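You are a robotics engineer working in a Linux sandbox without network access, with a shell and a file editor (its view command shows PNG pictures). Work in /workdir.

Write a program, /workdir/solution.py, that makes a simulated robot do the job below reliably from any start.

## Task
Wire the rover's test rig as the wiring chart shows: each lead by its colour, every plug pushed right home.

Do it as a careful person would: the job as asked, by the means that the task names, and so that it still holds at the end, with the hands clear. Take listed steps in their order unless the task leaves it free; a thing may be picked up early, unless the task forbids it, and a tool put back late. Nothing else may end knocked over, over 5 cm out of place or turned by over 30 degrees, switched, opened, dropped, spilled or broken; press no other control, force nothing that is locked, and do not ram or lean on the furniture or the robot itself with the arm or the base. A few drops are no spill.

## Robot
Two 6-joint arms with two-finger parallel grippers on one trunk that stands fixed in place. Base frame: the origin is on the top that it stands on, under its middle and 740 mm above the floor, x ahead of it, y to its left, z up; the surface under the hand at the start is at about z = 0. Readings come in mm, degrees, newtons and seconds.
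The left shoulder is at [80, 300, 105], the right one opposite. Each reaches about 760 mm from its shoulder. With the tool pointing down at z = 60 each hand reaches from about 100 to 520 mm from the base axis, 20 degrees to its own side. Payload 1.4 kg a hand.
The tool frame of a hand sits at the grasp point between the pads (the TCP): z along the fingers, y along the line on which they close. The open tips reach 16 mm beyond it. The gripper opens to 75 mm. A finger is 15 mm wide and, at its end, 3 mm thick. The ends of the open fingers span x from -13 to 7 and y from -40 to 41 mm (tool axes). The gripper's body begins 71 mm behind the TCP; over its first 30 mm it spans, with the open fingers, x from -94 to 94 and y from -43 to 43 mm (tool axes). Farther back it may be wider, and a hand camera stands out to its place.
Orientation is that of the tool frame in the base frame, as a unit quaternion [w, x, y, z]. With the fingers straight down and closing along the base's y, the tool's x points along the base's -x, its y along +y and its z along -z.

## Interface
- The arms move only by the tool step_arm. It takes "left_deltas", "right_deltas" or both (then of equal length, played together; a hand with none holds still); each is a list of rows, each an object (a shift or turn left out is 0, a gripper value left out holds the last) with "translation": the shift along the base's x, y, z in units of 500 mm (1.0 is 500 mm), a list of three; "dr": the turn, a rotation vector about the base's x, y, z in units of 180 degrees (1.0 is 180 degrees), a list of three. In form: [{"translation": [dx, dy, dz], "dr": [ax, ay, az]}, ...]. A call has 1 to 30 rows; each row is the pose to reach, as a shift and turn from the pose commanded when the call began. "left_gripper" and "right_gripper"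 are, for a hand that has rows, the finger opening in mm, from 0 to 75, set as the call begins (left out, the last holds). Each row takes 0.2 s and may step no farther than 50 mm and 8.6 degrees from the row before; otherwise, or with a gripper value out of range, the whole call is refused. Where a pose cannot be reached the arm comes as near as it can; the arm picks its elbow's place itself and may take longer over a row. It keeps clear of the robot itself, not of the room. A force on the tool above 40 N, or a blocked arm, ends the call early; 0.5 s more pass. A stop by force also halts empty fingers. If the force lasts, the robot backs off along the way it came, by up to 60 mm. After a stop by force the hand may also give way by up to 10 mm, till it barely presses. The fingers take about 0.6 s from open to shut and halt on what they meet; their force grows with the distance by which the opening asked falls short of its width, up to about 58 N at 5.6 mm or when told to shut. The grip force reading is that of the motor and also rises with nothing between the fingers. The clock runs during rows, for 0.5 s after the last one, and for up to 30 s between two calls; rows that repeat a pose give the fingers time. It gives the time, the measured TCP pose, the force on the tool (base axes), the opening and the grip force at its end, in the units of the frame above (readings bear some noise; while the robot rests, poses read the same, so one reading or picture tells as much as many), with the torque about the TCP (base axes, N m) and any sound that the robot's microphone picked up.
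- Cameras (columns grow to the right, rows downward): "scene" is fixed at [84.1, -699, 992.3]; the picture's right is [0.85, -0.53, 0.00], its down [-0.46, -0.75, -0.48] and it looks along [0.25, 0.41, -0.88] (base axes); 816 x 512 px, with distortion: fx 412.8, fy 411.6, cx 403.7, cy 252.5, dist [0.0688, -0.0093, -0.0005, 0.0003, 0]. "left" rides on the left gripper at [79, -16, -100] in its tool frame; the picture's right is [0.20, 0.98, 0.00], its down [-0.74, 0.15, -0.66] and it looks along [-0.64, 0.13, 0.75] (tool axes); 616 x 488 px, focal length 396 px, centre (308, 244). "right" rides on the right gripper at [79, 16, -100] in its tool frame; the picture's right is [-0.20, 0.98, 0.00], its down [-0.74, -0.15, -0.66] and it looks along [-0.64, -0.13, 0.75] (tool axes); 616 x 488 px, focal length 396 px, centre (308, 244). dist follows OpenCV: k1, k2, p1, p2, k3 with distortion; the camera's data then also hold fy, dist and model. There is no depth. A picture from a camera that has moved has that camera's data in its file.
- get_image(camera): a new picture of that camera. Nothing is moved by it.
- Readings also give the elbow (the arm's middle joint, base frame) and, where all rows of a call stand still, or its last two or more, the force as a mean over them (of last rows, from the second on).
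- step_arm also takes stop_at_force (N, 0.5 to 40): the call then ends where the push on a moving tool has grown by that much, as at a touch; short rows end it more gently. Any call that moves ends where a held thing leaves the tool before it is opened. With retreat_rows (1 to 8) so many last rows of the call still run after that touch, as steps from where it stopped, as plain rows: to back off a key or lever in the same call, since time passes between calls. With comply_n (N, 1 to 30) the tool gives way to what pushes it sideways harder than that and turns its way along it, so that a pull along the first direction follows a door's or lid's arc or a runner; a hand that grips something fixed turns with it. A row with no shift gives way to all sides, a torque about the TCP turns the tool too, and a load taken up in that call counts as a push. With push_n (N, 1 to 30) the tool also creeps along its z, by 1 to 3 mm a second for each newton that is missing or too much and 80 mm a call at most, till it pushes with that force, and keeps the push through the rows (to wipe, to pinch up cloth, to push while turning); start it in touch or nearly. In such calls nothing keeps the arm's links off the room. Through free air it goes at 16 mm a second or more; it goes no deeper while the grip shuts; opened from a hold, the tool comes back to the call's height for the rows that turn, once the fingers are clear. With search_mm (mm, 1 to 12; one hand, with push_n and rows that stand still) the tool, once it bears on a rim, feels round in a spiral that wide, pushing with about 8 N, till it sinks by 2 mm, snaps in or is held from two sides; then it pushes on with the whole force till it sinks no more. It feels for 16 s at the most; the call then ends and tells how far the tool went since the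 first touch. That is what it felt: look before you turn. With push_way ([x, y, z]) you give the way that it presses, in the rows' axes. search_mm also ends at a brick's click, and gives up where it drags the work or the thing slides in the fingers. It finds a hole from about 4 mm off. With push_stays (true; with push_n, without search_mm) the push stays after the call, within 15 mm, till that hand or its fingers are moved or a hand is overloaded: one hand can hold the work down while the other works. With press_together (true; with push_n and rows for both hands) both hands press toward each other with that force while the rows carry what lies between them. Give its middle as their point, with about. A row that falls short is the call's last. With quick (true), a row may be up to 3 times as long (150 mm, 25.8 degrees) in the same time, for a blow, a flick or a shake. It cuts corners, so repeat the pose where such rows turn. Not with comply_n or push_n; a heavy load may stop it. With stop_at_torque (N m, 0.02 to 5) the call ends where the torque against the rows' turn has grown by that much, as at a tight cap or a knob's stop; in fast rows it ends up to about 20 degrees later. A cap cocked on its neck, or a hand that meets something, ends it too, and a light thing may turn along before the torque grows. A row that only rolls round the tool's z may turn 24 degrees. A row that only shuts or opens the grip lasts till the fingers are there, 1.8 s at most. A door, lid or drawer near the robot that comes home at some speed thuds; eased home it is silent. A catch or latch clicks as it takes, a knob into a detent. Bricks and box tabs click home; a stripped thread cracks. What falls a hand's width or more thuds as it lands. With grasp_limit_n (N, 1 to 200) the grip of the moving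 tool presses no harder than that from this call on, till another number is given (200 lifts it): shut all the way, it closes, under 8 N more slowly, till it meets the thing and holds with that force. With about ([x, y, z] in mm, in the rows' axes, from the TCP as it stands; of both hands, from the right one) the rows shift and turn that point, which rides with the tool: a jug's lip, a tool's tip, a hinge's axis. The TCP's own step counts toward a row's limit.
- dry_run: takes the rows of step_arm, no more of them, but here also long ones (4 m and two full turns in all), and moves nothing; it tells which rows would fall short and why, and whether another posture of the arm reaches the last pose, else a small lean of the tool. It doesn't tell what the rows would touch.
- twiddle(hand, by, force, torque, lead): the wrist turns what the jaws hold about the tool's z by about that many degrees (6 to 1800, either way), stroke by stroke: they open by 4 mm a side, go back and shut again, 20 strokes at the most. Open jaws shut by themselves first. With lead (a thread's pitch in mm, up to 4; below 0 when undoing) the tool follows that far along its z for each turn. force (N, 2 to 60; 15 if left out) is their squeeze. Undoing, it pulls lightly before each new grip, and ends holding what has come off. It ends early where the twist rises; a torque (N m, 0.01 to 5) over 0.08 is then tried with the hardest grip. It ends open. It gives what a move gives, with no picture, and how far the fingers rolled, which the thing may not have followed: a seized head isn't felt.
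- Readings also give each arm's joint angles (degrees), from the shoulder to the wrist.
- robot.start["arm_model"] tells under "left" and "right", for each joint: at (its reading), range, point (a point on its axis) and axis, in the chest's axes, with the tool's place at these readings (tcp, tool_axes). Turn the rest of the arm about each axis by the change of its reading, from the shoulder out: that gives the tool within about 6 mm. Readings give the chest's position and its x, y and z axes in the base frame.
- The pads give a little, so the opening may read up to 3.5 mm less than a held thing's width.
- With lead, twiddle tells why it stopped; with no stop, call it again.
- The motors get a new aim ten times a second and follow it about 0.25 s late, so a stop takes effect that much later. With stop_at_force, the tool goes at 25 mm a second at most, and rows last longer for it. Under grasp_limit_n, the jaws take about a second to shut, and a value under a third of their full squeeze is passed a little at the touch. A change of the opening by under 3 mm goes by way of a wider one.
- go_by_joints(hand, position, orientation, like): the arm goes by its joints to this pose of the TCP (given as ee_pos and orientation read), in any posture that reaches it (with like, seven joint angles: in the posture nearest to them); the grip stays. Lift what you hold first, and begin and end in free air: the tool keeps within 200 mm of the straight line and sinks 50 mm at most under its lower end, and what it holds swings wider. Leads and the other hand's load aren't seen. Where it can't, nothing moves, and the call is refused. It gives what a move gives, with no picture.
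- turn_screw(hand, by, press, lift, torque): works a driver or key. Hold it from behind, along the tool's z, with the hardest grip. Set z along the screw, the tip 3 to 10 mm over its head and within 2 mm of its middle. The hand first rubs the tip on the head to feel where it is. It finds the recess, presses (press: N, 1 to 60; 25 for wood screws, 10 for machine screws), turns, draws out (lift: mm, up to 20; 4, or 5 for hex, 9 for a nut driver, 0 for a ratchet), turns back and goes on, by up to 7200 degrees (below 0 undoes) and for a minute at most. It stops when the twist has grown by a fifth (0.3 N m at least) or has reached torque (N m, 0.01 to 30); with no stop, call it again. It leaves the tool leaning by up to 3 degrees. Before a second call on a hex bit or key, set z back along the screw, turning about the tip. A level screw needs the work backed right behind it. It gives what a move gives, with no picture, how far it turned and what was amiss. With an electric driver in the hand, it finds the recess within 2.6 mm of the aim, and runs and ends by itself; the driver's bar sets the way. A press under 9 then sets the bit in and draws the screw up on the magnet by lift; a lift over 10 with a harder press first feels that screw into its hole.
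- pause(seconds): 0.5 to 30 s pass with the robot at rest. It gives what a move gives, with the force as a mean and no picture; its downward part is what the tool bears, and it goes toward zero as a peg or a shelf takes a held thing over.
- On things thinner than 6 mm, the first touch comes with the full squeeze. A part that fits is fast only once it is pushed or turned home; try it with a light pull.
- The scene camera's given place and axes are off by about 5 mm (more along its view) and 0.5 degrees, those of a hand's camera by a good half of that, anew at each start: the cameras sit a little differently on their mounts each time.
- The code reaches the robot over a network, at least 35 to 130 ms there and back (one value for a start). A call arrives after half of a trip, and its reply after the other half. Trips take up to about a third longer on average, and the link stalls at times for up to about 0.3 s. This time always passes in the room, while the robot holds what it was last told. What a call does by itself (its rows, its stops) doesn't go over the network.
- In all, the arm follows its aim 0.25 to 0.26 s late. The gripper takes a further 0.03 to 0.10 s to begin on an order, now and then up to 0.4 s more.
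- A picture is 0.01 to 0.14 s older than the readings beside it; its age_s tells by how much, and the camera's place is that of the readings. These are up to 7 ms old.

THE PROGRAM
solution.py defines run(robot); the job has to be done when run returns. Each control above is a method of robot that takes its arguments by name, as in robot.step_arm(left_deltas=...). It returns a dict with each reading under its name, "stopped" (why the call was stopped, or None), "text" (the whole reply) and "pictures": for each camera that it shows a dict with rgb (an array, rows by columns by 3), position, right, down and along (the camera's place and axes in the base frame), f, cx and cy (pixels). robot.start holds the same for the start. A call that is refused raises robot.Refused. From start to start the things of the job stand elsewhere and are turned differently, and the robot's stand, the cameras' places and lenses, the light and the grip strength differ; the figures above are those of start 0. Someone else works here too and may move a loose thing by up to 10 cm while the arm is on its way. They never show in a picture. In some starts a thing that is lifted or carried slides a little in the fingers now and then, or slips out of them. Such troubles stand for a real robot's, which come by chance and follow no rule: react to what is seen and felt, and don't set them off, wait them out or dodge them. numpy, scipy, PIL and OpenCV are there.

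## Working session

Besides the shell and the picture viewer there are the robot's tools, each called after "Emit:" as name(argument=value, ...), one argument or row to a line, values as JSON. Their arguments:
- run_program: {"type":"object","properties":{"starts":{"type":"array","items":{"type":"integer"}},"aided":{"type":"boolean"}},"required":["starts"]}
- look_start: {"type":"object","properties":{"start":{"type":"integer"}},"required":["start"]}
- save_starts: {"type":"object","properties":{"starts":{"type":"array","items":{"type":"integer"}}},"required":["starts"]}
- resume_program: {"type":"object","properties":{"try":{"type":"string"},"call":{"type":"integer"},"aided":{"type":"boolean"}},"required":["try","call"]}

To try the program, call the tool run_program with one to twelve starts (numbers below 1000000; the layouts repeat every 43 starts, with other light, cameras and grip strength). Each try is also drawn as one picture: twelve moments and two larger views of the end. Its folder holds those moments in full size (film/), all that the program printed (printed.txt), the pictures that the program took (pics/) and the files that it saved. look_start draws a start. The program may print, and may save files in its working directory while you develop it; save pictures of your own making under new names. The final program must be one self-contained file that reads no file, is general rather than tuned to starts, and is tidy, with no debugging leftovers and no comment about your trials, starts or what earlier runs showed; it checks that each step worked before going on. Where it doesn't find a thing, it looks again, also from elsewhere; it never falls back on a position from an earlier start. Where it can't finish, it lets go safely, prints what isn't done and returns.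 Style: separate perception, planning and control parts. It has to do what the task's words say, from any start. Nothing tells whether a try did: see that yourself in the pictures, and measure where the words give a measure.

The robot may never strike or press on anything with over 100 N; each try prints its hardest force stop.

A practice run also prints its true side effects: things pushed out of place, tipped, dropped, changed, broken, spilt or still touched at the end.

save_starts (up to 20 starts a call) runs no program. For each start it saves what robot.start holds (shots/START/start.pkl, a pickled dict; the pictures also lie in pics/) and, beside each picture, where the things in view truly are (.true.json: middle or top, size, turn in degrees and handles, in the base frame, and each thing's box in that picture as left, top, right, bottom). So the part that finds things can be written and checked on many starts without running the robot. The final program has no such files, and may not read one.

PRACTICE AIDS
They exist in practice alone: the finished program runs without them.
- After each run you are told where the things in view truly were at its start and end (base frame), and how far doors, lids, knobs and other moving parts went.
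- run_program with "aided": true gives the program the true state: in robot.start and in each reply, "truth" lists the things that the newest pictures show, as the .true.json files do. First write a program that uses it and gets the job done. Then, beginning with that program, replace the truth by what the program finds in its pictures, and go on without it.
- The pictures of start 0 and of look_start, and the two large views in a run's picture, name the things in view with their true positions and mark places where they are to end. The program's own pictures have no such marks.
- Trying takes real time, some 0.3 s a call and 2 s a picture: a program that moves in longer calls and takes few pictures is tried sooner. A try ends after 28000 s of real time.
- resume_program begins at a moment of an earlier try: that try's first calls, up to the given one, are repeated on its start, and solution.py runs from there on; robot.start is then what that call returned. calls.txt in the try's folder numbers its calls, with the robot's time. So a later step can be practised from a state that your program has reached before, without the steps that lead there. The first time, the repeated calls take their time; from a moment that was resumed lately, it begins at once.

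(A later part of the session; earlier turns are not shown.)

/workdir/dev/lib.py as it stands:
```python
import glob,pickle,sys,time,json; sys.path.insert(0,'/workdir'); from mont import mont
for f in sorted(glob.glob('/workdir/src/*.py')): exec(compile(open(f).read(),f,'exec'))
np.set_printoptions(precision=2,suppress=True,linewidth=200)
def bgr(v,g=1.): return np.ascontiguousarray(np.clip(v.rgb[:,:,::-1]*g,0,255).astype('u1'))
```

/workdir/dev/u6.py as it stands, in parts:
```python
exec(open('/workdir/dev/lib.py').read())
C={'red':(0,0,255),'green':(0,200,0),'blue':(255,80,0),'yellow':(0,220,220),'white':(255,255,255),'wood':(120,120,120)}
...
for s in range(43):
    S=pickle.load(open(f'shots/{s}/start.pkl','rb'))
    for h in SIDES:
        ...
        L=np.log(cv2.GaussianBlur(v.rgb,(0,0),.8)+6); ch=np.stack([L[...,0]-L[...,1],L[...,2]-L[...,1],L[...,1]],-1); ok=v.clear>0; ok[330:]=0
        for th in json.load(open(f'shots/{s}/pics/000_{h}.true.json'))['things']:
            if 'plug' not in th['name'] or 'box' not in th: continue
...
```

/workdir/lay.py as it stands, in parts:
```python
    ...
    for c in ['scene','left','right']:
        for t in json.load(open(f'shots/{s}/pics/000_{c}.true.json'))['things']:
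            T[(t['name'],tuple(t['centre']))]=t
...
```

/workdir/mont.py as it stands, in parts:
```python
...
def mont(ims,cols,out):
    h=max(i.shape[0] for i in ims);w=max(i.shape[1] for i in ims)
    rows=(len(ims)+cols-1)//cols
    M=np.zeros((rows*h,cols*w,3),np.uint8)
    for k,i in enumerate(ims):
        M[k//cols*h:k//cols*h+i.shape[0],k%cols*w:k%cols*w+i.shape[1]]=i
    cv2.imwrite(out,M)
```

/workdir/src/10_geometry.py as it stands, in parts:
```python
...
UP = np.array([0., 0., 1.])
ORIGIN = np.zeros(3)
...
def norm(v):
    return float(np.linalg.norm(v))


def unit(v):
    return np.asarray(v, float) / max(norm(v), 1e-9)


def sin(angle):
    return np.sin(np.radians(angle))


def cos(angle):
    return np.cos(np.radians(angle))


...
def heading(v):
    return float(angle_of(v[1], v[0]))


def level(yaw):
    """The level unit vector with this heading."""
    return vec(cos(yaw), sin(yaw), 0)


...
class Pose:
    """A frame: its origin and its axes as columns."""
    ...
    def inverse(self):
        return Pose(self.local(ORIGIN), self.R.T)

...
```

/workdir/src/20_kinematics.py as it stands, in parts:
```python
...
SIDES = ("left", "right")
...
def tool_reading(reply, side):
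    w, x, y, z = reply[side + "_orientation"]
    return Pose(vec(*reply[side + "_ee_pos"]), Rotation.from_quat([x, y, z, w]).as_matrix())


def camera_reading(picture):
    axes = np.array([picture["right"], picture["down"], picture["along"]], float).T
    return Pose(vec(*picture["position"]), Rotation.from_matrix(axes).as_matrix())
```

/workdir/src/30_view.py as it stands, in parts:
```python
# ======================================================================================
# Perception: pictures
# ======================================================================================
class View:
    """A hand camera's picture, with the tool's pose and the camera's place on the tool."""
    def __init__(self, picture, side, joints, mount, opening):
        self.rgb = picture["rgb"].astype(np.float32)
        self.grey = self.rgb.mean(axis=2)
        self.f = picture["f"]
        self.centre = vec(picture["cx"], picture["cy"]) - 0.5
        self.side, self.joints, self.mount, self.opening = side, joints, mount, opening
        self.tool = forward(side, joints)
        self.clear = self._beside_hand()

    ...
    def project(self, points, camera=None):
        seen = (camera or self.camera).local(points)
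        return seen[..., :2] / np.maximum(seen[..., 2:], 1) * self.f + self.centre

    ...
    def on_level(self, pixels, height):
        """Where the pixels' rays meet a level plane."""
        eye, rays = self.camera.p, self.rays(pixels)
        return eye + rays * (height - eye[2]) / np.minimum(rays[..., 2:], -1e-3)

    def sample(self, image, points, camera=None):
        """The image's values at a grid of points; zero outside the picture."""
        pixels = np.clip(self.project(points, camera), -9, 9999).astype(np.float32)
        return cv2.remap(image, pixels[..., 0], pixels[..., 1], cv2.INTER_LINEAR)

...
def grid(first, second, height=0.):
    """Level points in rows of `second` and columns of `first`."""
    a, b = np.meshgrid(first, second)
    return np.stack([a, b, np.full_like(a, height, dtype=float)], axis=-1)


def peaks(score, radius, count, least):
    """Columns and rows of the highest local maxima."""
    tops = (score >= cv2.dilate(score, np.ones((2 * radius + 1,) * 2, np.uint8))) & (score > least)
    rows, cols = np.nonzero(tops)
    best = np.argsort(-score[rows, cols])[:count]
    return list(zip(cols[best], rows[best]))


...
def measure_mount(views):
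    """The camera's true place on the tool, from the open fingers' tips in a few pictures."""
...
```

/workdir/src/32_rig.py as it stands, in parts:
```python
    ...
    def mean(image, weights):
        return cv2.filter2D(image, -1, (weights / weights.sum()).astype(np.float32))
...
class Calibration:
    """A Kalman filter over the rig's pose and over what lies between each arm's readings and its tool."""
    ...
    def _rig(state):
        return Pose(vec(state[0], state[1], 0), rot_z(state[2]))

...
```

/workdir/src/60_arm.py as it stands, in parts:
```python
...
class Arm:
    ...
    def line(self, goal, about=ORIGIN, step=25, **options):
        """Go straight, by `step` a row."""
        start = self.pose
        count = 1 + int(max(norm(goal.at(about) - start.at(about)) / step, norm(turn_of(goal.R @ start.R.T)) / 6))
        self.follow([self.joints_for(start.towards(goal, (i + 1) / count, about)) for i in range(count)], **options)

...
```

View /workdir/v/m.png

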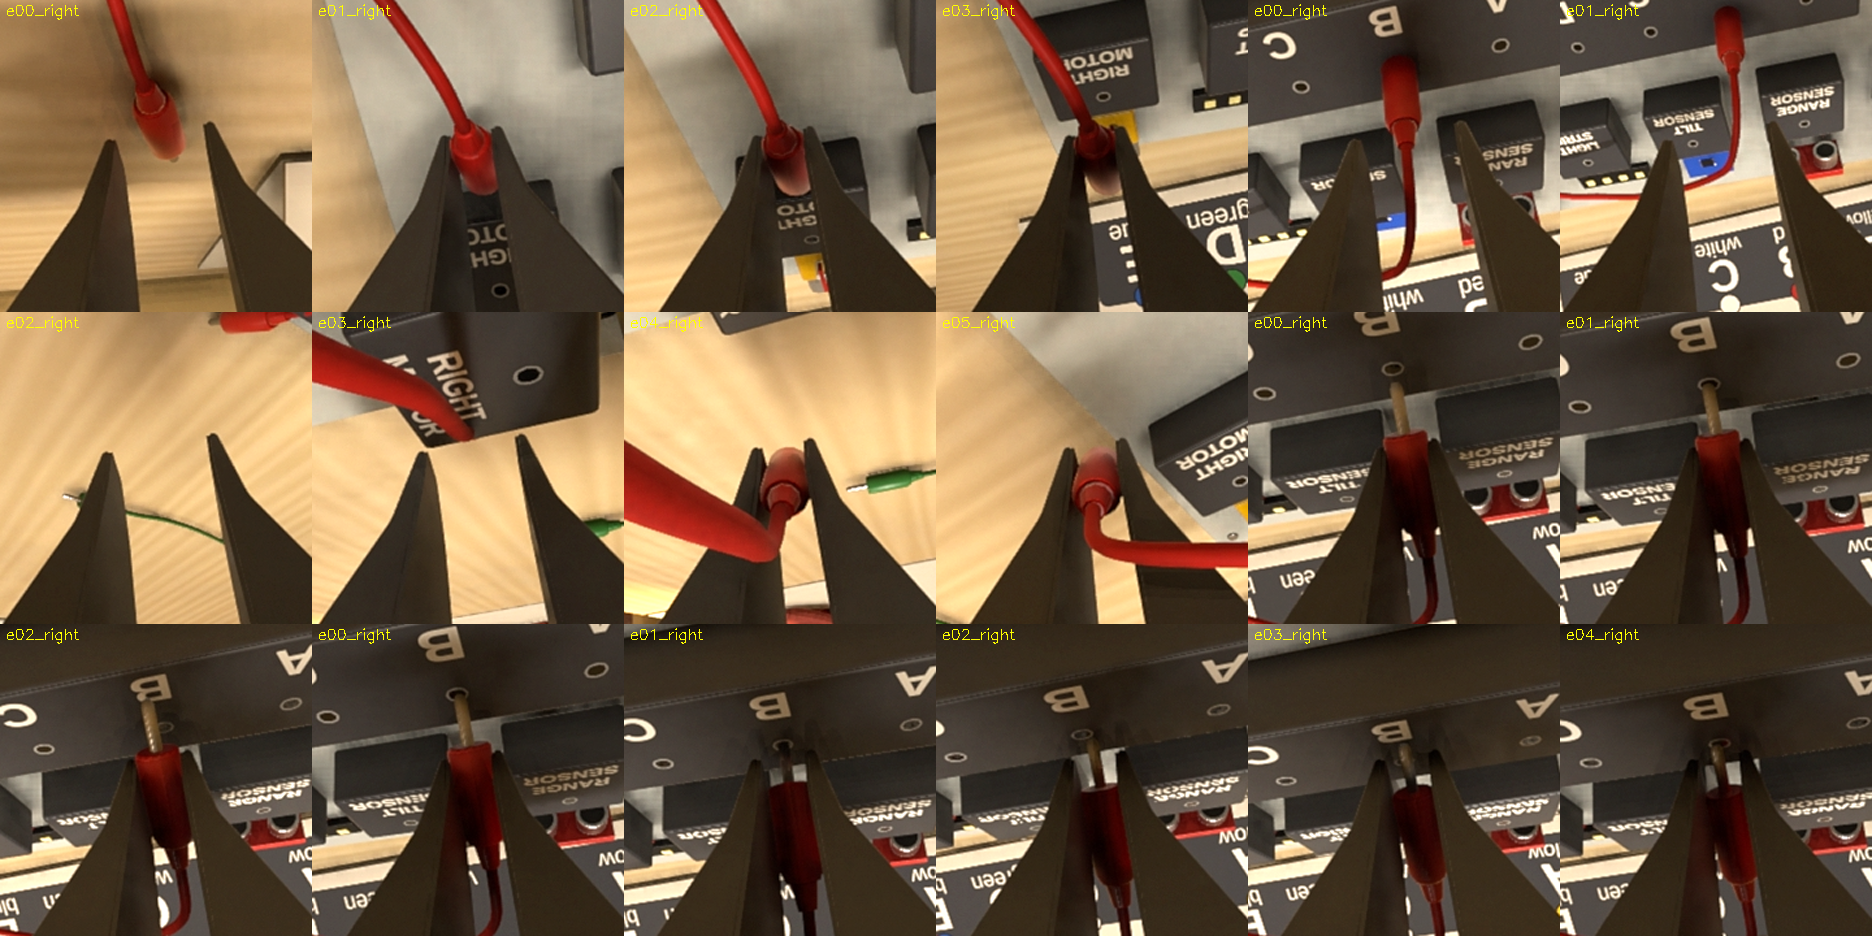

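```bash
cd /workdir; cat > src/34_plugs.py <<'E'
# ======================================================================================
# Perception: loose plugs
# ======================================================================================
# Places on a plug are told by their distance behind the body's front face.

COLOURS = ("red", "green", "blue", "yellow", "white")
PIN_LENGTH, PIN_RADIUS, BODY_RADIUS = 14, 1.75, 6
GRIP_SPOT = 16
OUTLINE = (((0, 6), (25, 6), (28, 4.5)), ((28, 3.7), (37, 2.5)), ((37, 1.75), (46, 1.75)))
AROUND = np.stack([cos(np.arange(0, 360, 10)), sin(np.arange(0, 360, 10))], axis=1)


@dataclass
class Plug:
    """Where a plug is to be gripped, and the way its pin points."""
    colour: str
    middle: np.ndarray
    axis: np.ndarray

    def point(self, behind):
        return self.middle + np.multiply.outer(GRIP_SPOT - np.asarray(behind, float), self.axis)

    @property
    def tip(self):
        return self.point(-PIN_LENGTH)

    @property
    def yaw(self):
        return heading(self.axis)

    @property
    def dip(self):
        return float(np.degrees(np.arcsin(np.clip(-self.axis[2], -1, 1))))

    @property
    def lowest(self):
        rim = self.point([0, 25])[:, 2].min() - BODY_RADIUS * cos(self.dip)
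        return min(rim, self.point(PIN_RADIUS - PIN_LENGTH)[2] - PIN_RADIUS)


def plug_axis(yaw, dip):
    return level(yaw) * cos(dip) - UP * sin(dip)


def ramp(values, low, high):
    return np.clip((values - low) / (high - low), 0, 1)


def colour_map(view, colour):
    """How surely each pixel shows this colour; white is what stands out in blue from its surroundings."""
    if colour not in view.maps:
        red, green, blue = np.log(cv2.GaussianBlur(view.rgb, (0, 0), 0.7) + 6).transpose(2, 0, 1)
        if colour == "red":
            share = ramp(red - green, 0.42, 0.8)
        elif colour == "green":
            share = ramp(green - np.maximum(red, blue), 0.02, 0.22)
        elif colour == "blue":
            share = ramp(blue - red, 0, 0.3) * ramp(blue - green, 0, 0.12)
        elif colour == "yellow":
            share = ramp(green - blue, 0.8, 1.2) * ramp(red - green, -0.15, 0) * ramp(red - green, 0.65, 0.5)
        else:
            small = cv2.resize(view.rgb[..., 2].astype(np.uint8), None, fx=0.25, fy=0.25, interpolation=cv2.INTER_AREA)
            ground = np.log(cv2.resize(cv2.medianBlur(small, 25), blue.shape[::-1]).astype(np.float32) + 6)
            share = ramp(blue - ground, 0.12, 0.36) * ramp(blue - red, 0.3, 0.1)
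        view.maps[colour] = (share * view.clear).astype(np.float32)
    return view.maps[colour]


def outline_distance(view, plug, pixels):
    """Each pixel's distance outside the plug's outline, in pixels."""
    camera = view.camera
    first = unit(np.cross(plug.axis, camera.p - plug.middle))
    spokes = np.array([ORIGIN, first, np.cross(plug.axis, first)])
    way = unit(np.diff(view.project([plug.middle, plug.middle + first], camera), axis=0)[0])
    normals = AROUND @ np.array([way, [-way[1], way[0]]])
    along = pixels @ normals.T
    distances = []
    for part in OUTLINE:
        behind, radius = np.array(part, float).T
        circles = view.project(plug.point(behind)[:, None] + spokes * radius[:, None, None], camera) @ normals.T
        extent = circles[:, 0] + np.hypot(circles[:, 1] - circles[:, 0], circles[:, 2] - circles[:, 0])
        distances.append((along - extent.max(axis=0)).max(axis=1))
    return np.min(distances, axis=0)


def pixels_round(view, plug):
    """The pixels on and near a plug that the gripper does not hide, and the step between them."""
    scale = view.f / norm(plug.middle - view.camera.p)
    ends, step = view.project(plug.point([-4, 46])), max(1, int(scale))
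    low = np.maximum(ends.min(axis=0) - 12 * scale, 0)
    high = np.minimum(ends.max(axis=0) + 12 * scale, view.grey.shape[::-1])
    pixels = grid(*[np.arange(int(a), int(b), step) for a, b in zip(low, high)])[..., :2].reshape(-1, 2).astype(int)
    pixels = pixels[view.clear[pixels[:, 1], pixels[:, 0]] > 0]
    return pixels[outline_distance(view, plug, pixels) < 4 * scale], step


def likeness(view, plug):
    """How well a picture's colours fill the plug's outline and no more, up to 1; 0 if it is mostly hidden."""
    pixels, step = pixels_round(view, plug)
    inside = outline_distance(view, plug, pixels) < 0
    scale = view.f / norm(plug.middle - view.camera.p)
    if inside.sum() * step ** 2 < 130 * scale ** 2:
        return 0.
    seen = colour_map(view, plug.colour)[pixels[:, 1], pixels[:, 0]]
    return float(seen[inside].sum() / (inside.sum() + seen[~inside].sum()))


def fit_plug(views, plug, ground, tethered, height_doubt):
    """Fit a plug that rests on the ground to its pictures; the last picture is trusted to be placed right."""
    spots = [pixels_round(view, plug) for view in views]
    seen = [colour_map(view, plug.colour)[pixels[:, 1], pixels[:, 0]] for view, (pixels, _) in zip(views, spots)]
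    dip, dip_doubt = (30, 20) if tethered else (0, 2.5)

    def moved(x):
        return Plug(plug.colour, plug.middle + x[:3], plug_axis(plug.yaw + x[3], plug.dip + x[4]))

    def misfit(x):
        trial, slips = moved(x), np.r_[x[5:], 0, 0].reshape(-1, 2)
        parts = [[(trial.lowest - ground) / height_doubt, (trial.dip - dip) / dip_doubt], x[5:] / 4]
        for view, (pixels, step), colours, slip in zip(views, spots, seen, slips):
            inside = 0.5 - 0.5 * np.tanh(outline_distance(view, trial, pixels + slip) / 1.5)
            parts.append(0.4 * step * (inside - colours))
        return np.concatenate(parts)

    start = np.zeros(3 + 2 * len(views))
    return moved(least_squares(misfit, start + 0.01, diff_step=None, max_nfev=20, xtol=1e-3, ftol=1e-4).x)


def rough_plug(view, colour, pixel, ground, tethered):
    """The best of many ways to lay a plug through a pixel, and its score."""
    colours = cv2.GaussianBlur(colour_map(view, colour), (0, 0), 1)
    inner = [(s, w) for s in (2, 8, 14, 20, 24) for w in (-4, 0, 4)] + [(s, 0) for s in (29, 33, 37, 41, 45)]
    outer = [(s, w) for s in (0, 8, 16, 24, 32, 38) for w in (-9, 9)] + [(s, w) for s in (-8, -13) for w in (-4, 0, 4)]
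    behind, aside = np.array(inner + outer, float).T
    weights = np.r_[np.ones(len(inner)) / len(inner), -np.ones(len(outer)) / len(outer)]
    plugs = []
    for dip in (0, 20, 40) if tethered else (0,):
        height = ground - Plug(colour, ORIGIN, plug_axis(0, dip)).lowest
        spot = view.on_level(pixel, height)
        plugs += [Plug(colour, spot + level(yaw) * shift, plug_axis(yaw, dip))
                  for yaw in range(0, 360, 12) for shift in (-12, -7, -2, 3)]
    eye = view.camera.p
    points = np.array([p.point(behind) + np.outer(aside, unit(np.cross(p.axis, eye - p.middle))) for p in plugs])
    scores = view.sample(colours, points) @ weights
    return plugs[int(np.argmax(scores))], scores.max()


def find_plugs(view, colour, ground_at, tethered, height_doubt):
    """The loose plugs of a colour in a picture, with their likeness, best first.

    `ground_at` gives the height that a plug would rest on at a place, or None where none can lie.
    """
    blob = cv2.morphologyEx((colour_map(view, colour) > 0.5).astype(np.uint8), cv2.MORPH_CLOSE, np.ones((3, 3)))
    thickness = cv2.GaussianBlur(cv2.distanceTransform(blob, cv2.DIST_L2, 5), (0, 0), 1)
    found, tried = [], []
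    for col, row in peaks(thickness, 6, 40, 2):
        spot = view.on_level((col, row), BODY_RADIUS)
        distance, ground = norm(spot - view.camera.p), ground_at(spot)
        if ground is None or distance > 600 or not 3.2 < thickness[row, col] * distance / view.f < 11:
            continue
        if any(norm(spot - other) < 12 for other in tried):
            continue
        tried.append(spot)
        plug, score = rough_plug(view, colour, (col, row), ground, tethered)
        if score < 0.45:
            continue
        plug = fit_plug([view], plug, ground, tethered, height_doubt)
        found.append((likeness(view, plug), plug))
    found.sort(key=lambda item: -item[0])
    return [(score, plug) for i, (score, plug) in enumerate(found)
            if score > 0.62 and all(norm(plug.middle - other.middle) > 14 for _, other in found[:i])]


E
sed -i 's/^        self.clear = self._beside_hand()/        self.clear = self._beside_hand()\n        self.maps = {}/' src/30_view.py
cat >> dev/lib.py <<'E'
def draw(im,v,p,col=(0,255,0),txt=''):
    px=np.clip(v.project(p.point([-14,0,16,28,46])),-999,2000).astype(int); cv2.line(im,px[0],px[-1],col,1); cv2.circle(im,px[0],2,(0,0,255),-1); cv2.circle(im,px[1],2,(255,0,0),-1)
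    P,_=pixels_round(v,p); 
    if len(P):
        d=outline_distance(v,p,P); e=P[np.abs(d)<.6]; im[e[:,1],e[:,0]]=col
    cv2.putText(im,txt,px[2]+[14,0],0,.45,col,1)
def loadview(f):
    d=pickle.load(open(f,'rb')); v=View(dict(rgb=cv2.imdecode(d['rgb'],1),f=d['f'],cx=d['centre'][0]+.5,cy=d['centre'][1]+.5),d['side'],d['joints'],Pose(*d['mount']),d['opening']); v.tool=Pose(*d['tool']); v.d=d; v.rig=Calibration._rig(d['state']); return v
E
cat > dev/u7.py <<'E'
exec(open('/workdir/dev/lib.py').read())
ims=[];E=[];t0=time.time()
for s in range(43):
    S=pickle.load(open(f'shots/{s}/start.pkl','rb')); T=[th for c in('scene','left','right') for th in json.load(open(f'shots/{s}/pics/000_{c}.true.json'))['things']]
    for h in SIDES:
        t=tool_reading(S,h); m=t.inverse()@camera_reading(S['pictures'][h]); v=View(S['pictures'][h],h,inverse(h,t),m,75); v=View(S['pictures'][h],h,inverse(h,t),measure_mount([v]),75); im=bgr(v); bad=False
        vis=[th for th in json.load(open(f'shots/{s}/pics/000_{h}.true.json'))['things'] if 'plug' in th['name'] and 'box' in th]
        for c in COLOURS:
            F=find_plugs(v,c,lambda p:0,False,8); hit=[]
            for sc,p in F:
                px=v.project(p.middle); ok=[th for th in vis if th['name'][:3]==c[:3] and th['box'][0]<px[0]<th['box'][2] and th['box'][1]<px[1]<th['box'][3]]
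                draw(im,v,p,(0,255,0) if ok else (0,0,255),'%s %.2f'%(c[0],sc))
                if ok: hit+=ok; E.append([COLOURS.index(c),sc,(p.yaw-ok[0]['yaw'])%180-90,p.middle[2]-6])
                else: bad=True; print('false',s,h,c,round(sc,2))
            for th in vis:
                l,a,r,b=th['box']
                if th['name'][:3]==c[:3] and th not in hit and min(l,a)>2 and r<613 and v.clear[a:b,l:r].mean()>.9: cv2.rectangle(im,(l,a),(r,b),(255,0,255)); bad=True; print('missed',s,h,c,th['box'])
        if bad: ims.append(im)
E=np.array(E); print(time.time()-t0)
for k,c in enumerate(COLOURS): e=E[E[:,0]==k]; print(c,len(e),'score',np.percentile(e[:,1],[0,10,50]),'yaw',e[:,2].std(),'z',e[:,3].mean(),e[:,3].std())
mont([cv2.resize(i,None,fx=.65,fy=.65,interpolation=cv2.INTER_AREA) for i in ims[:12]],4,'v/m.png')
E
python3 dev/u7.py
```

```text
false 0 left white 0.73
false 0 left white 0.69
false 0 left white 0.69
false 0 right white 0.78
false 0 right white 0.78
false 0 right white 0.71
false 1 left white 0.81
false 1 left white 0.67
false 1 right white 0.79
false 1 right white 0.73
false 1 right white 0.7
false 2 left white 0.74
false 2 left white 0.73
false 2 left white 0.7
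false 2 right red 0.66
false 2 right blue 0.68
false 2 right blue 0.68
false 2 right blue 0.67
false 2 right blue 0.62
false 2 right white 0.91
false 2 right white 0.83
false 2 right white 0.72
false 2 right white 0.7
false 2 right white 0.7
false 2 right white 0.69
false 2 right white 0.69
false 2 right white 0.67
false 2 right white 0.65
false 2 right white 0.64
false 3 left white 0.79
false 3 left white 0.74
false 3 left white 0.73
false 3 left white 0.65
false 3 right white 0.76
false 3 right white 0.71
false 3 right white 0.7
false 3 right white 0.67
false 3 right white 0.66
false 3 right white 0.63
false 4 left white 0.77
false 4 left white 0.72
false 4 left white 0.69
false 4 left white 0.64
false 4 right red 0.8
false 4 right green 0.69
false 4 right green 0.64
false 4 right green 0.63
false 4 right green 0.62
false 4 right blue 0.85
false 4 right blue 0.68
false 4 right blue 0.63
false 4 right blue 0.62
false 4 right yellow 0.69
false 4 right white 0.74
false 4 right white 0.7
false 4 right white 0.69
false 4 right white 0.67
false 4 right white 0.64
false 4 right white 0.64
false 4 right white 0.63
false 5 left white 0.69
false 5 left white 0.67
false 5 right white 0.68
false 5 right white 0.66
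false 5 right white 0.64
false 6 left white 0.82
false 6 left white 0.67
false 6 right white 0.87
false 6 right white 0.77
false 6 right white 0.7
false 6 right white 0.67
false 6 right white 0.65
false 7 left white 0.73
false 7 left white 0.73
false 7 left white 0.66
false 7 right yellow 0.73
false 7 right white 0.86
false 7 right white 0.7
false 7 right white 0.7
false 7 right white 0.7
false 7 right white 0.64
false 8 left white 0.79
false 8 left white 0.73
false 8 left white 0.72
false 8 right white 0.77
false 8 right white 0.75
false 8 right white 0.67
false 9 left yellow 0.87
false 9 left white 0.79
false 9 left white 0.73
false 9 right red 0.65
false 9 right green 0.68
false 9 right blue 0.68
false 9 right blue 0.68
false 9 right blue 0.64
false 9 right white 0.74
false 9 right white 0.73
false 9 right white 0.7
false 9 right white 0.7
false 9 right white 0.68
false 9 right white 0.66
false 9 right white 0.66
false 9 right white 0.65
false 9 right white 0.64
false 9 right white 0.63
false 10 left white 0.79
false 10 left white 0.73
false 10 right blue 0.7
false 10 right blue 0.68
false 10 right blue 0.63
false 10 right yellow 0.63
false 10 right white 0.77
false 10 right white 0.68
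false 10 right white 0.67
false 10 right white 0.66
false 10 right white 0.66
false 10 right white 0.65
missed 11 left blue [355, 216, 376, 275]
false 11 left white 0.63
false 11 left white 0.62
false 11 right green 0.67
false 11 right blue 0.71
false 11 right blue 0.69
false 11 right white 0.84
false 11 right white 0.71
false 11 right white 0.7
false 11 right white 0.7
false 11 right white 0.69
false 11 right white 0.67
false 11 right white 0.65
false 11 right white 0.65
false 11 right white 0.63
false 11 right white 0.63
false 11 right white 0.63
false 11 right white 0.63
false 12 left yellow 0.69
false 12 left white 0.79
false 12 right white 0.71
false 12 right white 0.67
false 12 right white 0.64
false 13 left white 0.83
false 13 left white 0.73
false 13 left white 0.62
false 13 right green 0.67
false 13 right green 0.64
false 13 right green 0.63
false 13 right green 0.63
false 13 right blue 0.68
false 13 right blue 0.65
false 13 right blue 0.63
false 13 right yellow 0.7
false 13 right white 0.74
false 13 right white 0.69
false 13 right white 0.69
false 13 right white 0.68
false 13 right white 0.68
false 13 right white 0.67
false 13 right white 0.65
false 13 right white 0.64
false 13 right white 0.63
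false 14 left white 0.64
false 14 left white 0.63
false 14 right white 0.78
false 14 right white 0.77
false 14 right white 0.73
false 14 right white 0.65
false 15 left white 0.81
false 15 left white 0.69
false 15 right white 0.75
false 15 right white 0.74
false 15 right white 0.72
false 16 left white 0.72
missed 16 left white [323, 143, 348, 215]
false 16 right red 0.66
false 16 right blue 0.7
false 16 right blue 0.68
false 16 right blue 0.63
false 16 right white 0.72
false 16 right white 0.7
false 16 right white 0.68
false 16 right white 0.67
false 16 right white 0.65
false 16 right white 0.65
false 16 right white 0.65
false 16 right white 0.63
false 16 right white 0.63
false 16 right white 0.63
false 17 left white 0.82
false 17 left white 0.71
false 17 left white 0.68
false 17 right white 0.73
false 17 right white 0.65
false 18 left white 0.75
false 18 right blue 0.67
false 18 right blue 0.66
false 18 right blue 0.65
false 18 right blue 0.63
false 18 right yellow 0.67
false 18 right white 0.76
false 18 right white 0.75
false 18 right white 0.73
false 18 right white 0.72
false 18 right white 0.71
false 18 right white 0.69
false 18 right white 0.67
false 18 right white 0.66
false 18 right white 0.66
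false 18 right white 0.63
false 19 left white 0.74
false 19 left white 0.64
false 19 right green 0.67
false 19 right blue 0.69
false 19 right blue 0.67
false 19 right white 0.75
false 19 right white 0.67
false 19 right white 0.67
false 19 right white 0.66
false 19 right white 0.66
false 19 right white 0.65
false 19 right white 0.65
false 19 right white 0.65
false 19 right white 0.63
false 20 left white 0.76
false 20 left white 0.63
false 20 right green 0.65
false 20 right green 0.64
false 20 right blue 0.67
false 20 right blue 0.67
false 20 right yellow 0.68
false 20 right white 0.79
false 20 right white 0.73
false 20 right white 0.72
false 20 right white 0.71
false 20 right white 0.7
false 20 right white 0.69
false 20 right white 0.68
false 20 right white 0.68
false 20 right white 0.66
false 20 right white 0.65
false 20 right white 0.65
false 20 right white 0.63
false 21 left white 0.76
false 21 left white 0.72
false 21 left white 0.65
false 21 right green 0.66
false 21 right green 0.63
false 21 right blue 0.72
false 21 right blue 0.65
false 21 right blue 0.63
false 21 right white 0.77
false 21 right white 0.75
false 21 right white 0.75
false 21 right white 0.69
false 21 right white 0.67
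false 21 right white 0.66
false 21 right white 0.65
false 21 right white 0.65
false 21 right white 0.64
false 22 left white 0.76
false 22 left white 0.72
false 22 left white 0.67
false 22 left white 0.63
false 22 right white 0.8
false 22 right white 0.69
false 22 right white 0.68
false 23 left white 0.67
false 23 right red 0.65
false 23 right green 0.63
false 23 right blue 0.67
false 23 right blue 0.67
false 23 right yellow 0.71
false 23 right white 0.72
false 23 right white 0.71
false 23 right white 0.7
false 23 right white 0.66
false 23 right white 0.66
false 23 right white 0.66
false 23 right white 0.65
false 23 right white 0.65
false 24 left white 0.75
false 24 left white 0.74
false 24 left white 0.64
false 24 right white 0.72
false 24 right white 0.72
false 24 right white 0.71
false 24 right white 0.71
false 24 right white 0.68
false 25 left white 0.76
false 25 left white 0.66
false 25 right red 0.69
false 25 right blue 0.7
false 25 right blue 0.64
false 25 right yellow 0.68
false 25 right white 0.73
false 25 right white 0.68
false 25 right white 0.67
false 25 right white 0.67
false 25 right white 0.67
false 25 right white 0.66
false 25 right white 0.65
false 25 right white 0.64
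false 25 right white 0.63
false 26 left white 0.81
false 26 left white 0.68
false 26 right white 0.72
false 26 right white 0.7
false 26 right white 0.67
false 27 left white 0.78
false 27 left white 0.77
false 27 left white 0.73
false 27 left white 0.65
missed 27 right green [7, 383, 26, 401]
false 27 right blue 0.67
false 27 right blue 0.63
false 27 right yellow 0.68
false 27 right white 0.76
false 27 right white 0.74
false 27 right white 0.73
false 27 right white 0.73
false 27 right white 0.71
false 27 right white 0.69
false 27 right white 0.68
false 27 right white 0.68
false 27 right white 0.67
false 27 right white 0.66
false 27 right white 0.66
false 27 right white 0.66
false 27 right white 0.65
false 27 right white 0.62
false 28 left blue 0.9
false 28 left white 0.81
false 28 left white 0.71
false 28 right white 0.8
false 28 right white 0.8
false 28 right white 0.71
false 28 right white 0.7
false 28 right white 0.69
false 28 right white 0.66
false 28 right white 0.65
false 29 left white 0.8
false 29 left white 0.71
false 29 left white 0.65
false 29 right white 0.77
false 29 right white 0.69
false 29 right white 0.65
false 29 right white 0.65
false 30 left white 0.74
false 30 right red 0.68
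false 30 right red 0.67
false 30 right blue 0.79
false 30 right blue 0.68
false 30 right blue 0.65
false 30 right yellow 0.71
false 30 right white 0.71
false 30 right white 0.71
false 30 right white 0.69
false 30 right white 0.68
false 30 right white 0.65
false 30 right white 0.63
false 31 left white 0.7
false 31 left white 0.62
false 31 right green 0.68
false 31 right blue 0.7
false 31 right blue 0.66
false 31 right blue 0.63
false 31 right white 0.75
false 31 right white 0.73
false 31 right white 0.73
false 31 right white 0.69
false 31 right white 0.66
false 31 right white 0.64
false 31 right white 0.63
false 32 left white 0.71
false 32 left white 0.65
false 32 right yellow 0.7
false 32 right white 0.73
false 32 right white 0.67
false 32 right white 0.66
false 32 right white 0.66
false 32 right white 0.63
false 32 right white 0.63
false 33 left white 0.66
false 33 right white 0.76
false 33 right white 0.76
false 33 right white 0.73
false 34 left white 0.7
false 34 left white 0.68
false 34 right white 0.7
false 34 right white 0.64
false 35 left white 0.67
false 35 left white 0.66
false 35 right yellow 0.75
false 35 right white 0.74
false 35 right white 0.65
false 35 right white 0.65
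false 36 left white 0.65
false 36 left white 0.62
false 36 right green 0.66
false 36 right green 0.63
false 36 right blue 0.71
false 36 right blue 0.63
false 36 right white 0.69
false 36 right white 0.69
false 36 right white 0.68
false 36 right white 0.67
false 36 right white 0.66
false 36 right white 0.65
false 36 right white 0.64
false 37 left white 0.66
false 37 left white 0.65
false 37 right red 0.83
false 37 right green 0.65
false 37 right green 0.64
false 37 right blue 0.64
false 37 right blue 0.63
false 37 right yellow 0.69
false 37 right white 0.72
false 37 right white 0.71
false 37 right white 0.68
false 37 right white 0.67
false 37 right white 0.65
false 37 right white 0.64
false 37 right white 0.63
false 38 left white 0.71
false 38 left white 0.64
false 38 right red 0.67
false 38 right green 0.68
false 38 right green 0.63
false 38 right green 0.62
false 38 right green 0.62
false 38 right white 0.71
false 38 right white 0.71
false 38 right white 0.67
false 38 right white 0.63
false 39 left white 0.7
false 39 left white 0.66
false 39 left white 0.65
false 39 right green 0.63
false 39 right blue 0.67
false 39 right blue 0.66
false 39 right blue 0.65
false 39 right yellow 0.72
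false 39 right white 0.7
false 39 right white 0.69
false 39 right white 0.69
false 39 right white 0.67
false 39 right white 0.65
false 39 right white 0.64
false 39 right white 0.62
false 39 right white 0.62
false 40 left white 0.75
false 40 left white 0.64
missed 40 left white [284, 236, 307, 294]
false 40 right white 0.77
false 40 right white 0.76
false 40 right white 0.71
false 41 left white 0.7
false 41 right green 0.66
false 41 right green 0.64
false 41 right green 0.62
false 41 right blue 0.68
false 41 right blue 0.66
false 41 right blue 0.66
false 41 right blue 0.64
false 41 right yellow 0.71
false 41 right white 0.75
false 41 right white 0.71
false 41 right white 0.68
false 41 right white 0.67
false 41 right white 0.66
false 41 right white 0.65
false 41 right white 0.63
false 41 right white 0.63
false 41 right white 0.62
false 42 left white 0.74
false 42 left white 0.64
false 42 right white 0.76
false 42 right white 0.7
false 42 right white 0.7
false 42 right white 0.7
false 42 right white 0.69
245.75761651992798
red 32 score [0.69 0.76 0.87] yaw 3.8962165509907303 z -3.334516948546561 3.7563298039434945
green 30 score [0.7  0.74 0.86] yaw 3.4821240928593498 z -5.969174793323025 3.4529434107369137
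blue 35 score [0.71 0.78 0.83] yaw 2.897004995615532 z -7.673990118031364 4.437489511970177
yellow 21 score [0.81 0.82 0.85] yaw 3.258928716141366 z -4.853818332462746 4.495609261864599
white 24 score [0.64 0.67 0.74] yaw 3.1571295812965383 z -11.738998239492487 9.242273940918004
```

View /workdir/v/m.png

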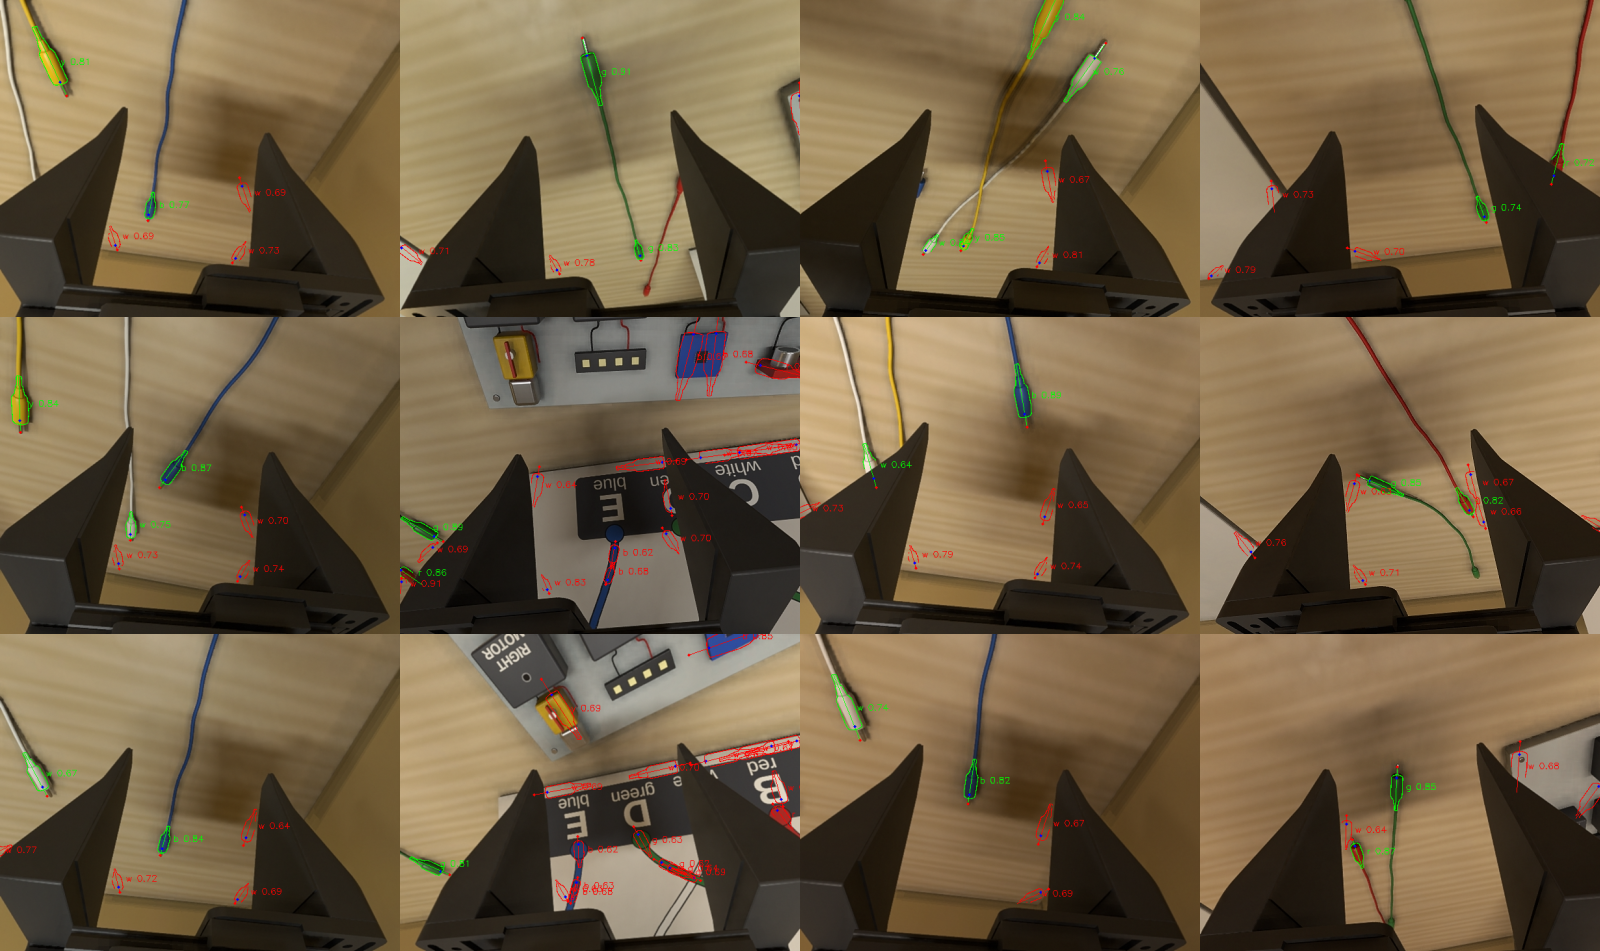

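```bash
cd /workdir; python3 - <<'E'
s=open('src/34_plugs.py').read()
a=s.index("            small = cv2.resize(view.rgb[..., 2]"); b=s.index("        view.maps[colour] = (share")
s=s[:a]+"""            ground_red, _, ground_blue = np.log(surroundings(view) + 6).transpose(2, 0, 1)
            cooler = blue - red - np.minimum(ground_blue - ground_red, -0.4)
            share = ramp(blue - ground_blue, 0.08, 0.3) * ramp(cooler, 0.02, 0.12) * ramp(blue - red, 0.3, 0.1)
"""+s[b:]
s=s.replace('''def colour_map(view''','''def surroundings(view):
    """The picture with small things and the gripper painted over."""
    small, clear = (cv2.resize(image, None, fx=0.25, fy=0.25, interpolation=cv2.INTER_AREA)
                    for image in (view.rgb, view.clear))
    filled = cv2.inpaint(small.astype(np.uint8), (clear < 1).astype(np.uint8), 3, cv2.INPAINT_TELEA)
    return cv2.resize(cv2.medianBlur(filled, 21), view.grey.shape[::-1]).astype(np.float32)


def colour_map(view''')
s=s.replace("np.r_[x[5:], 0, 0].reshape(-1, 2)","np.r_[x[6:], 0, 0].reshape(-1, 2)").replace("dip_doubt], x[5:] / 4]","dip_doubt, x[5] / 0.6], x[6:] / 4]")
s=s.replace("np.tanh(outline_distance(view, trial, pixels + slip) / 1.5)","np.tanh((outline_distance(view, trial, pixels + slip) + x[5]) / 1.5)")
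s=s.replace("""    start = np.zeros(3 + 2 * len(views))
    return moved(least_squares(misfit, start + 0.01, diff_step=None, max_nfev=20, xtol=1e-3, ftol=1e-4).x)""","""    return moved(least_squares(misfit, np.zeros(4 + 2 * len(views)), max_nfev=15, ftol=1e-3).x)""")
open('src/34_plugs.py','w').write(s)
s=open('dev/u7.py').read()
s=s.replace("F=find_plugs(v,c,lambda p:0,False,8)","F=find_plugs(v,c,lambda p:None if -230<p[1]-ry<230 else 0,False,8)").replace("    for h in SIDES:","    ry=[t['centre'][1] for t in T if 'rig' in t['name']]; ry=ry[0] if ry else 210 if s in(1,6,15,17,26,29) else -180\n    for h in SIDES:")
s=s.replace("print('false',s,h,c,round(sc,2))","print('F',s,h[0],c,round(sc,2),end='; ')").replace("a:b,l:r].mean()>.9:","a:b,l:r].mean()>.9 and abs(th['centre'][1]-ry)>250:")
open('dev/u7.py','w').write(s)
E
python3 dev/u7.py | cut -c1-1500
```

```text
F 9 l yellow 0.86; F 9 l white 0.77; missed 11 left blue [355, 216, 376, 275]
F 11 r blue 0.62; F 12 l yellow 0.68; F 21 r blue 0.71; F 21 r blue 0.65; F 21 r blue 0.62; F 21 r white 0.74; F 21 r white 0.64; F 23 r white 0.68; missed 27 right green [7, 383, 26, 401]
F 27 r white 0.7; F 28 l blue 0.85; F 31 r white 0.63; F 36 r blue 0.71; 45.31048607826233
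red 32 score [0.65 0.74 0.86] yaw 3.754245064086084 z -0.65306302477714 2.7982089464782227
green 30 score [0.68 0.73 0.83] yaw 3.4732630731615783 z -2.2971888441634025 2.18370293855177
blue 35 score [0.67 0.76 0.81] yaw 2.898685833387213 z -2.9544273093461517 2.5750221942480964
yellow 21 score [0.78 0.8  0.83] yaw 3.279484016378704 z -0.9460903772041204 2.932101360628054
white 23 score [0.66 0.68 0.74] yaw 3.6217265575590987 z -6.192690354351513 3.0729834530705755
```

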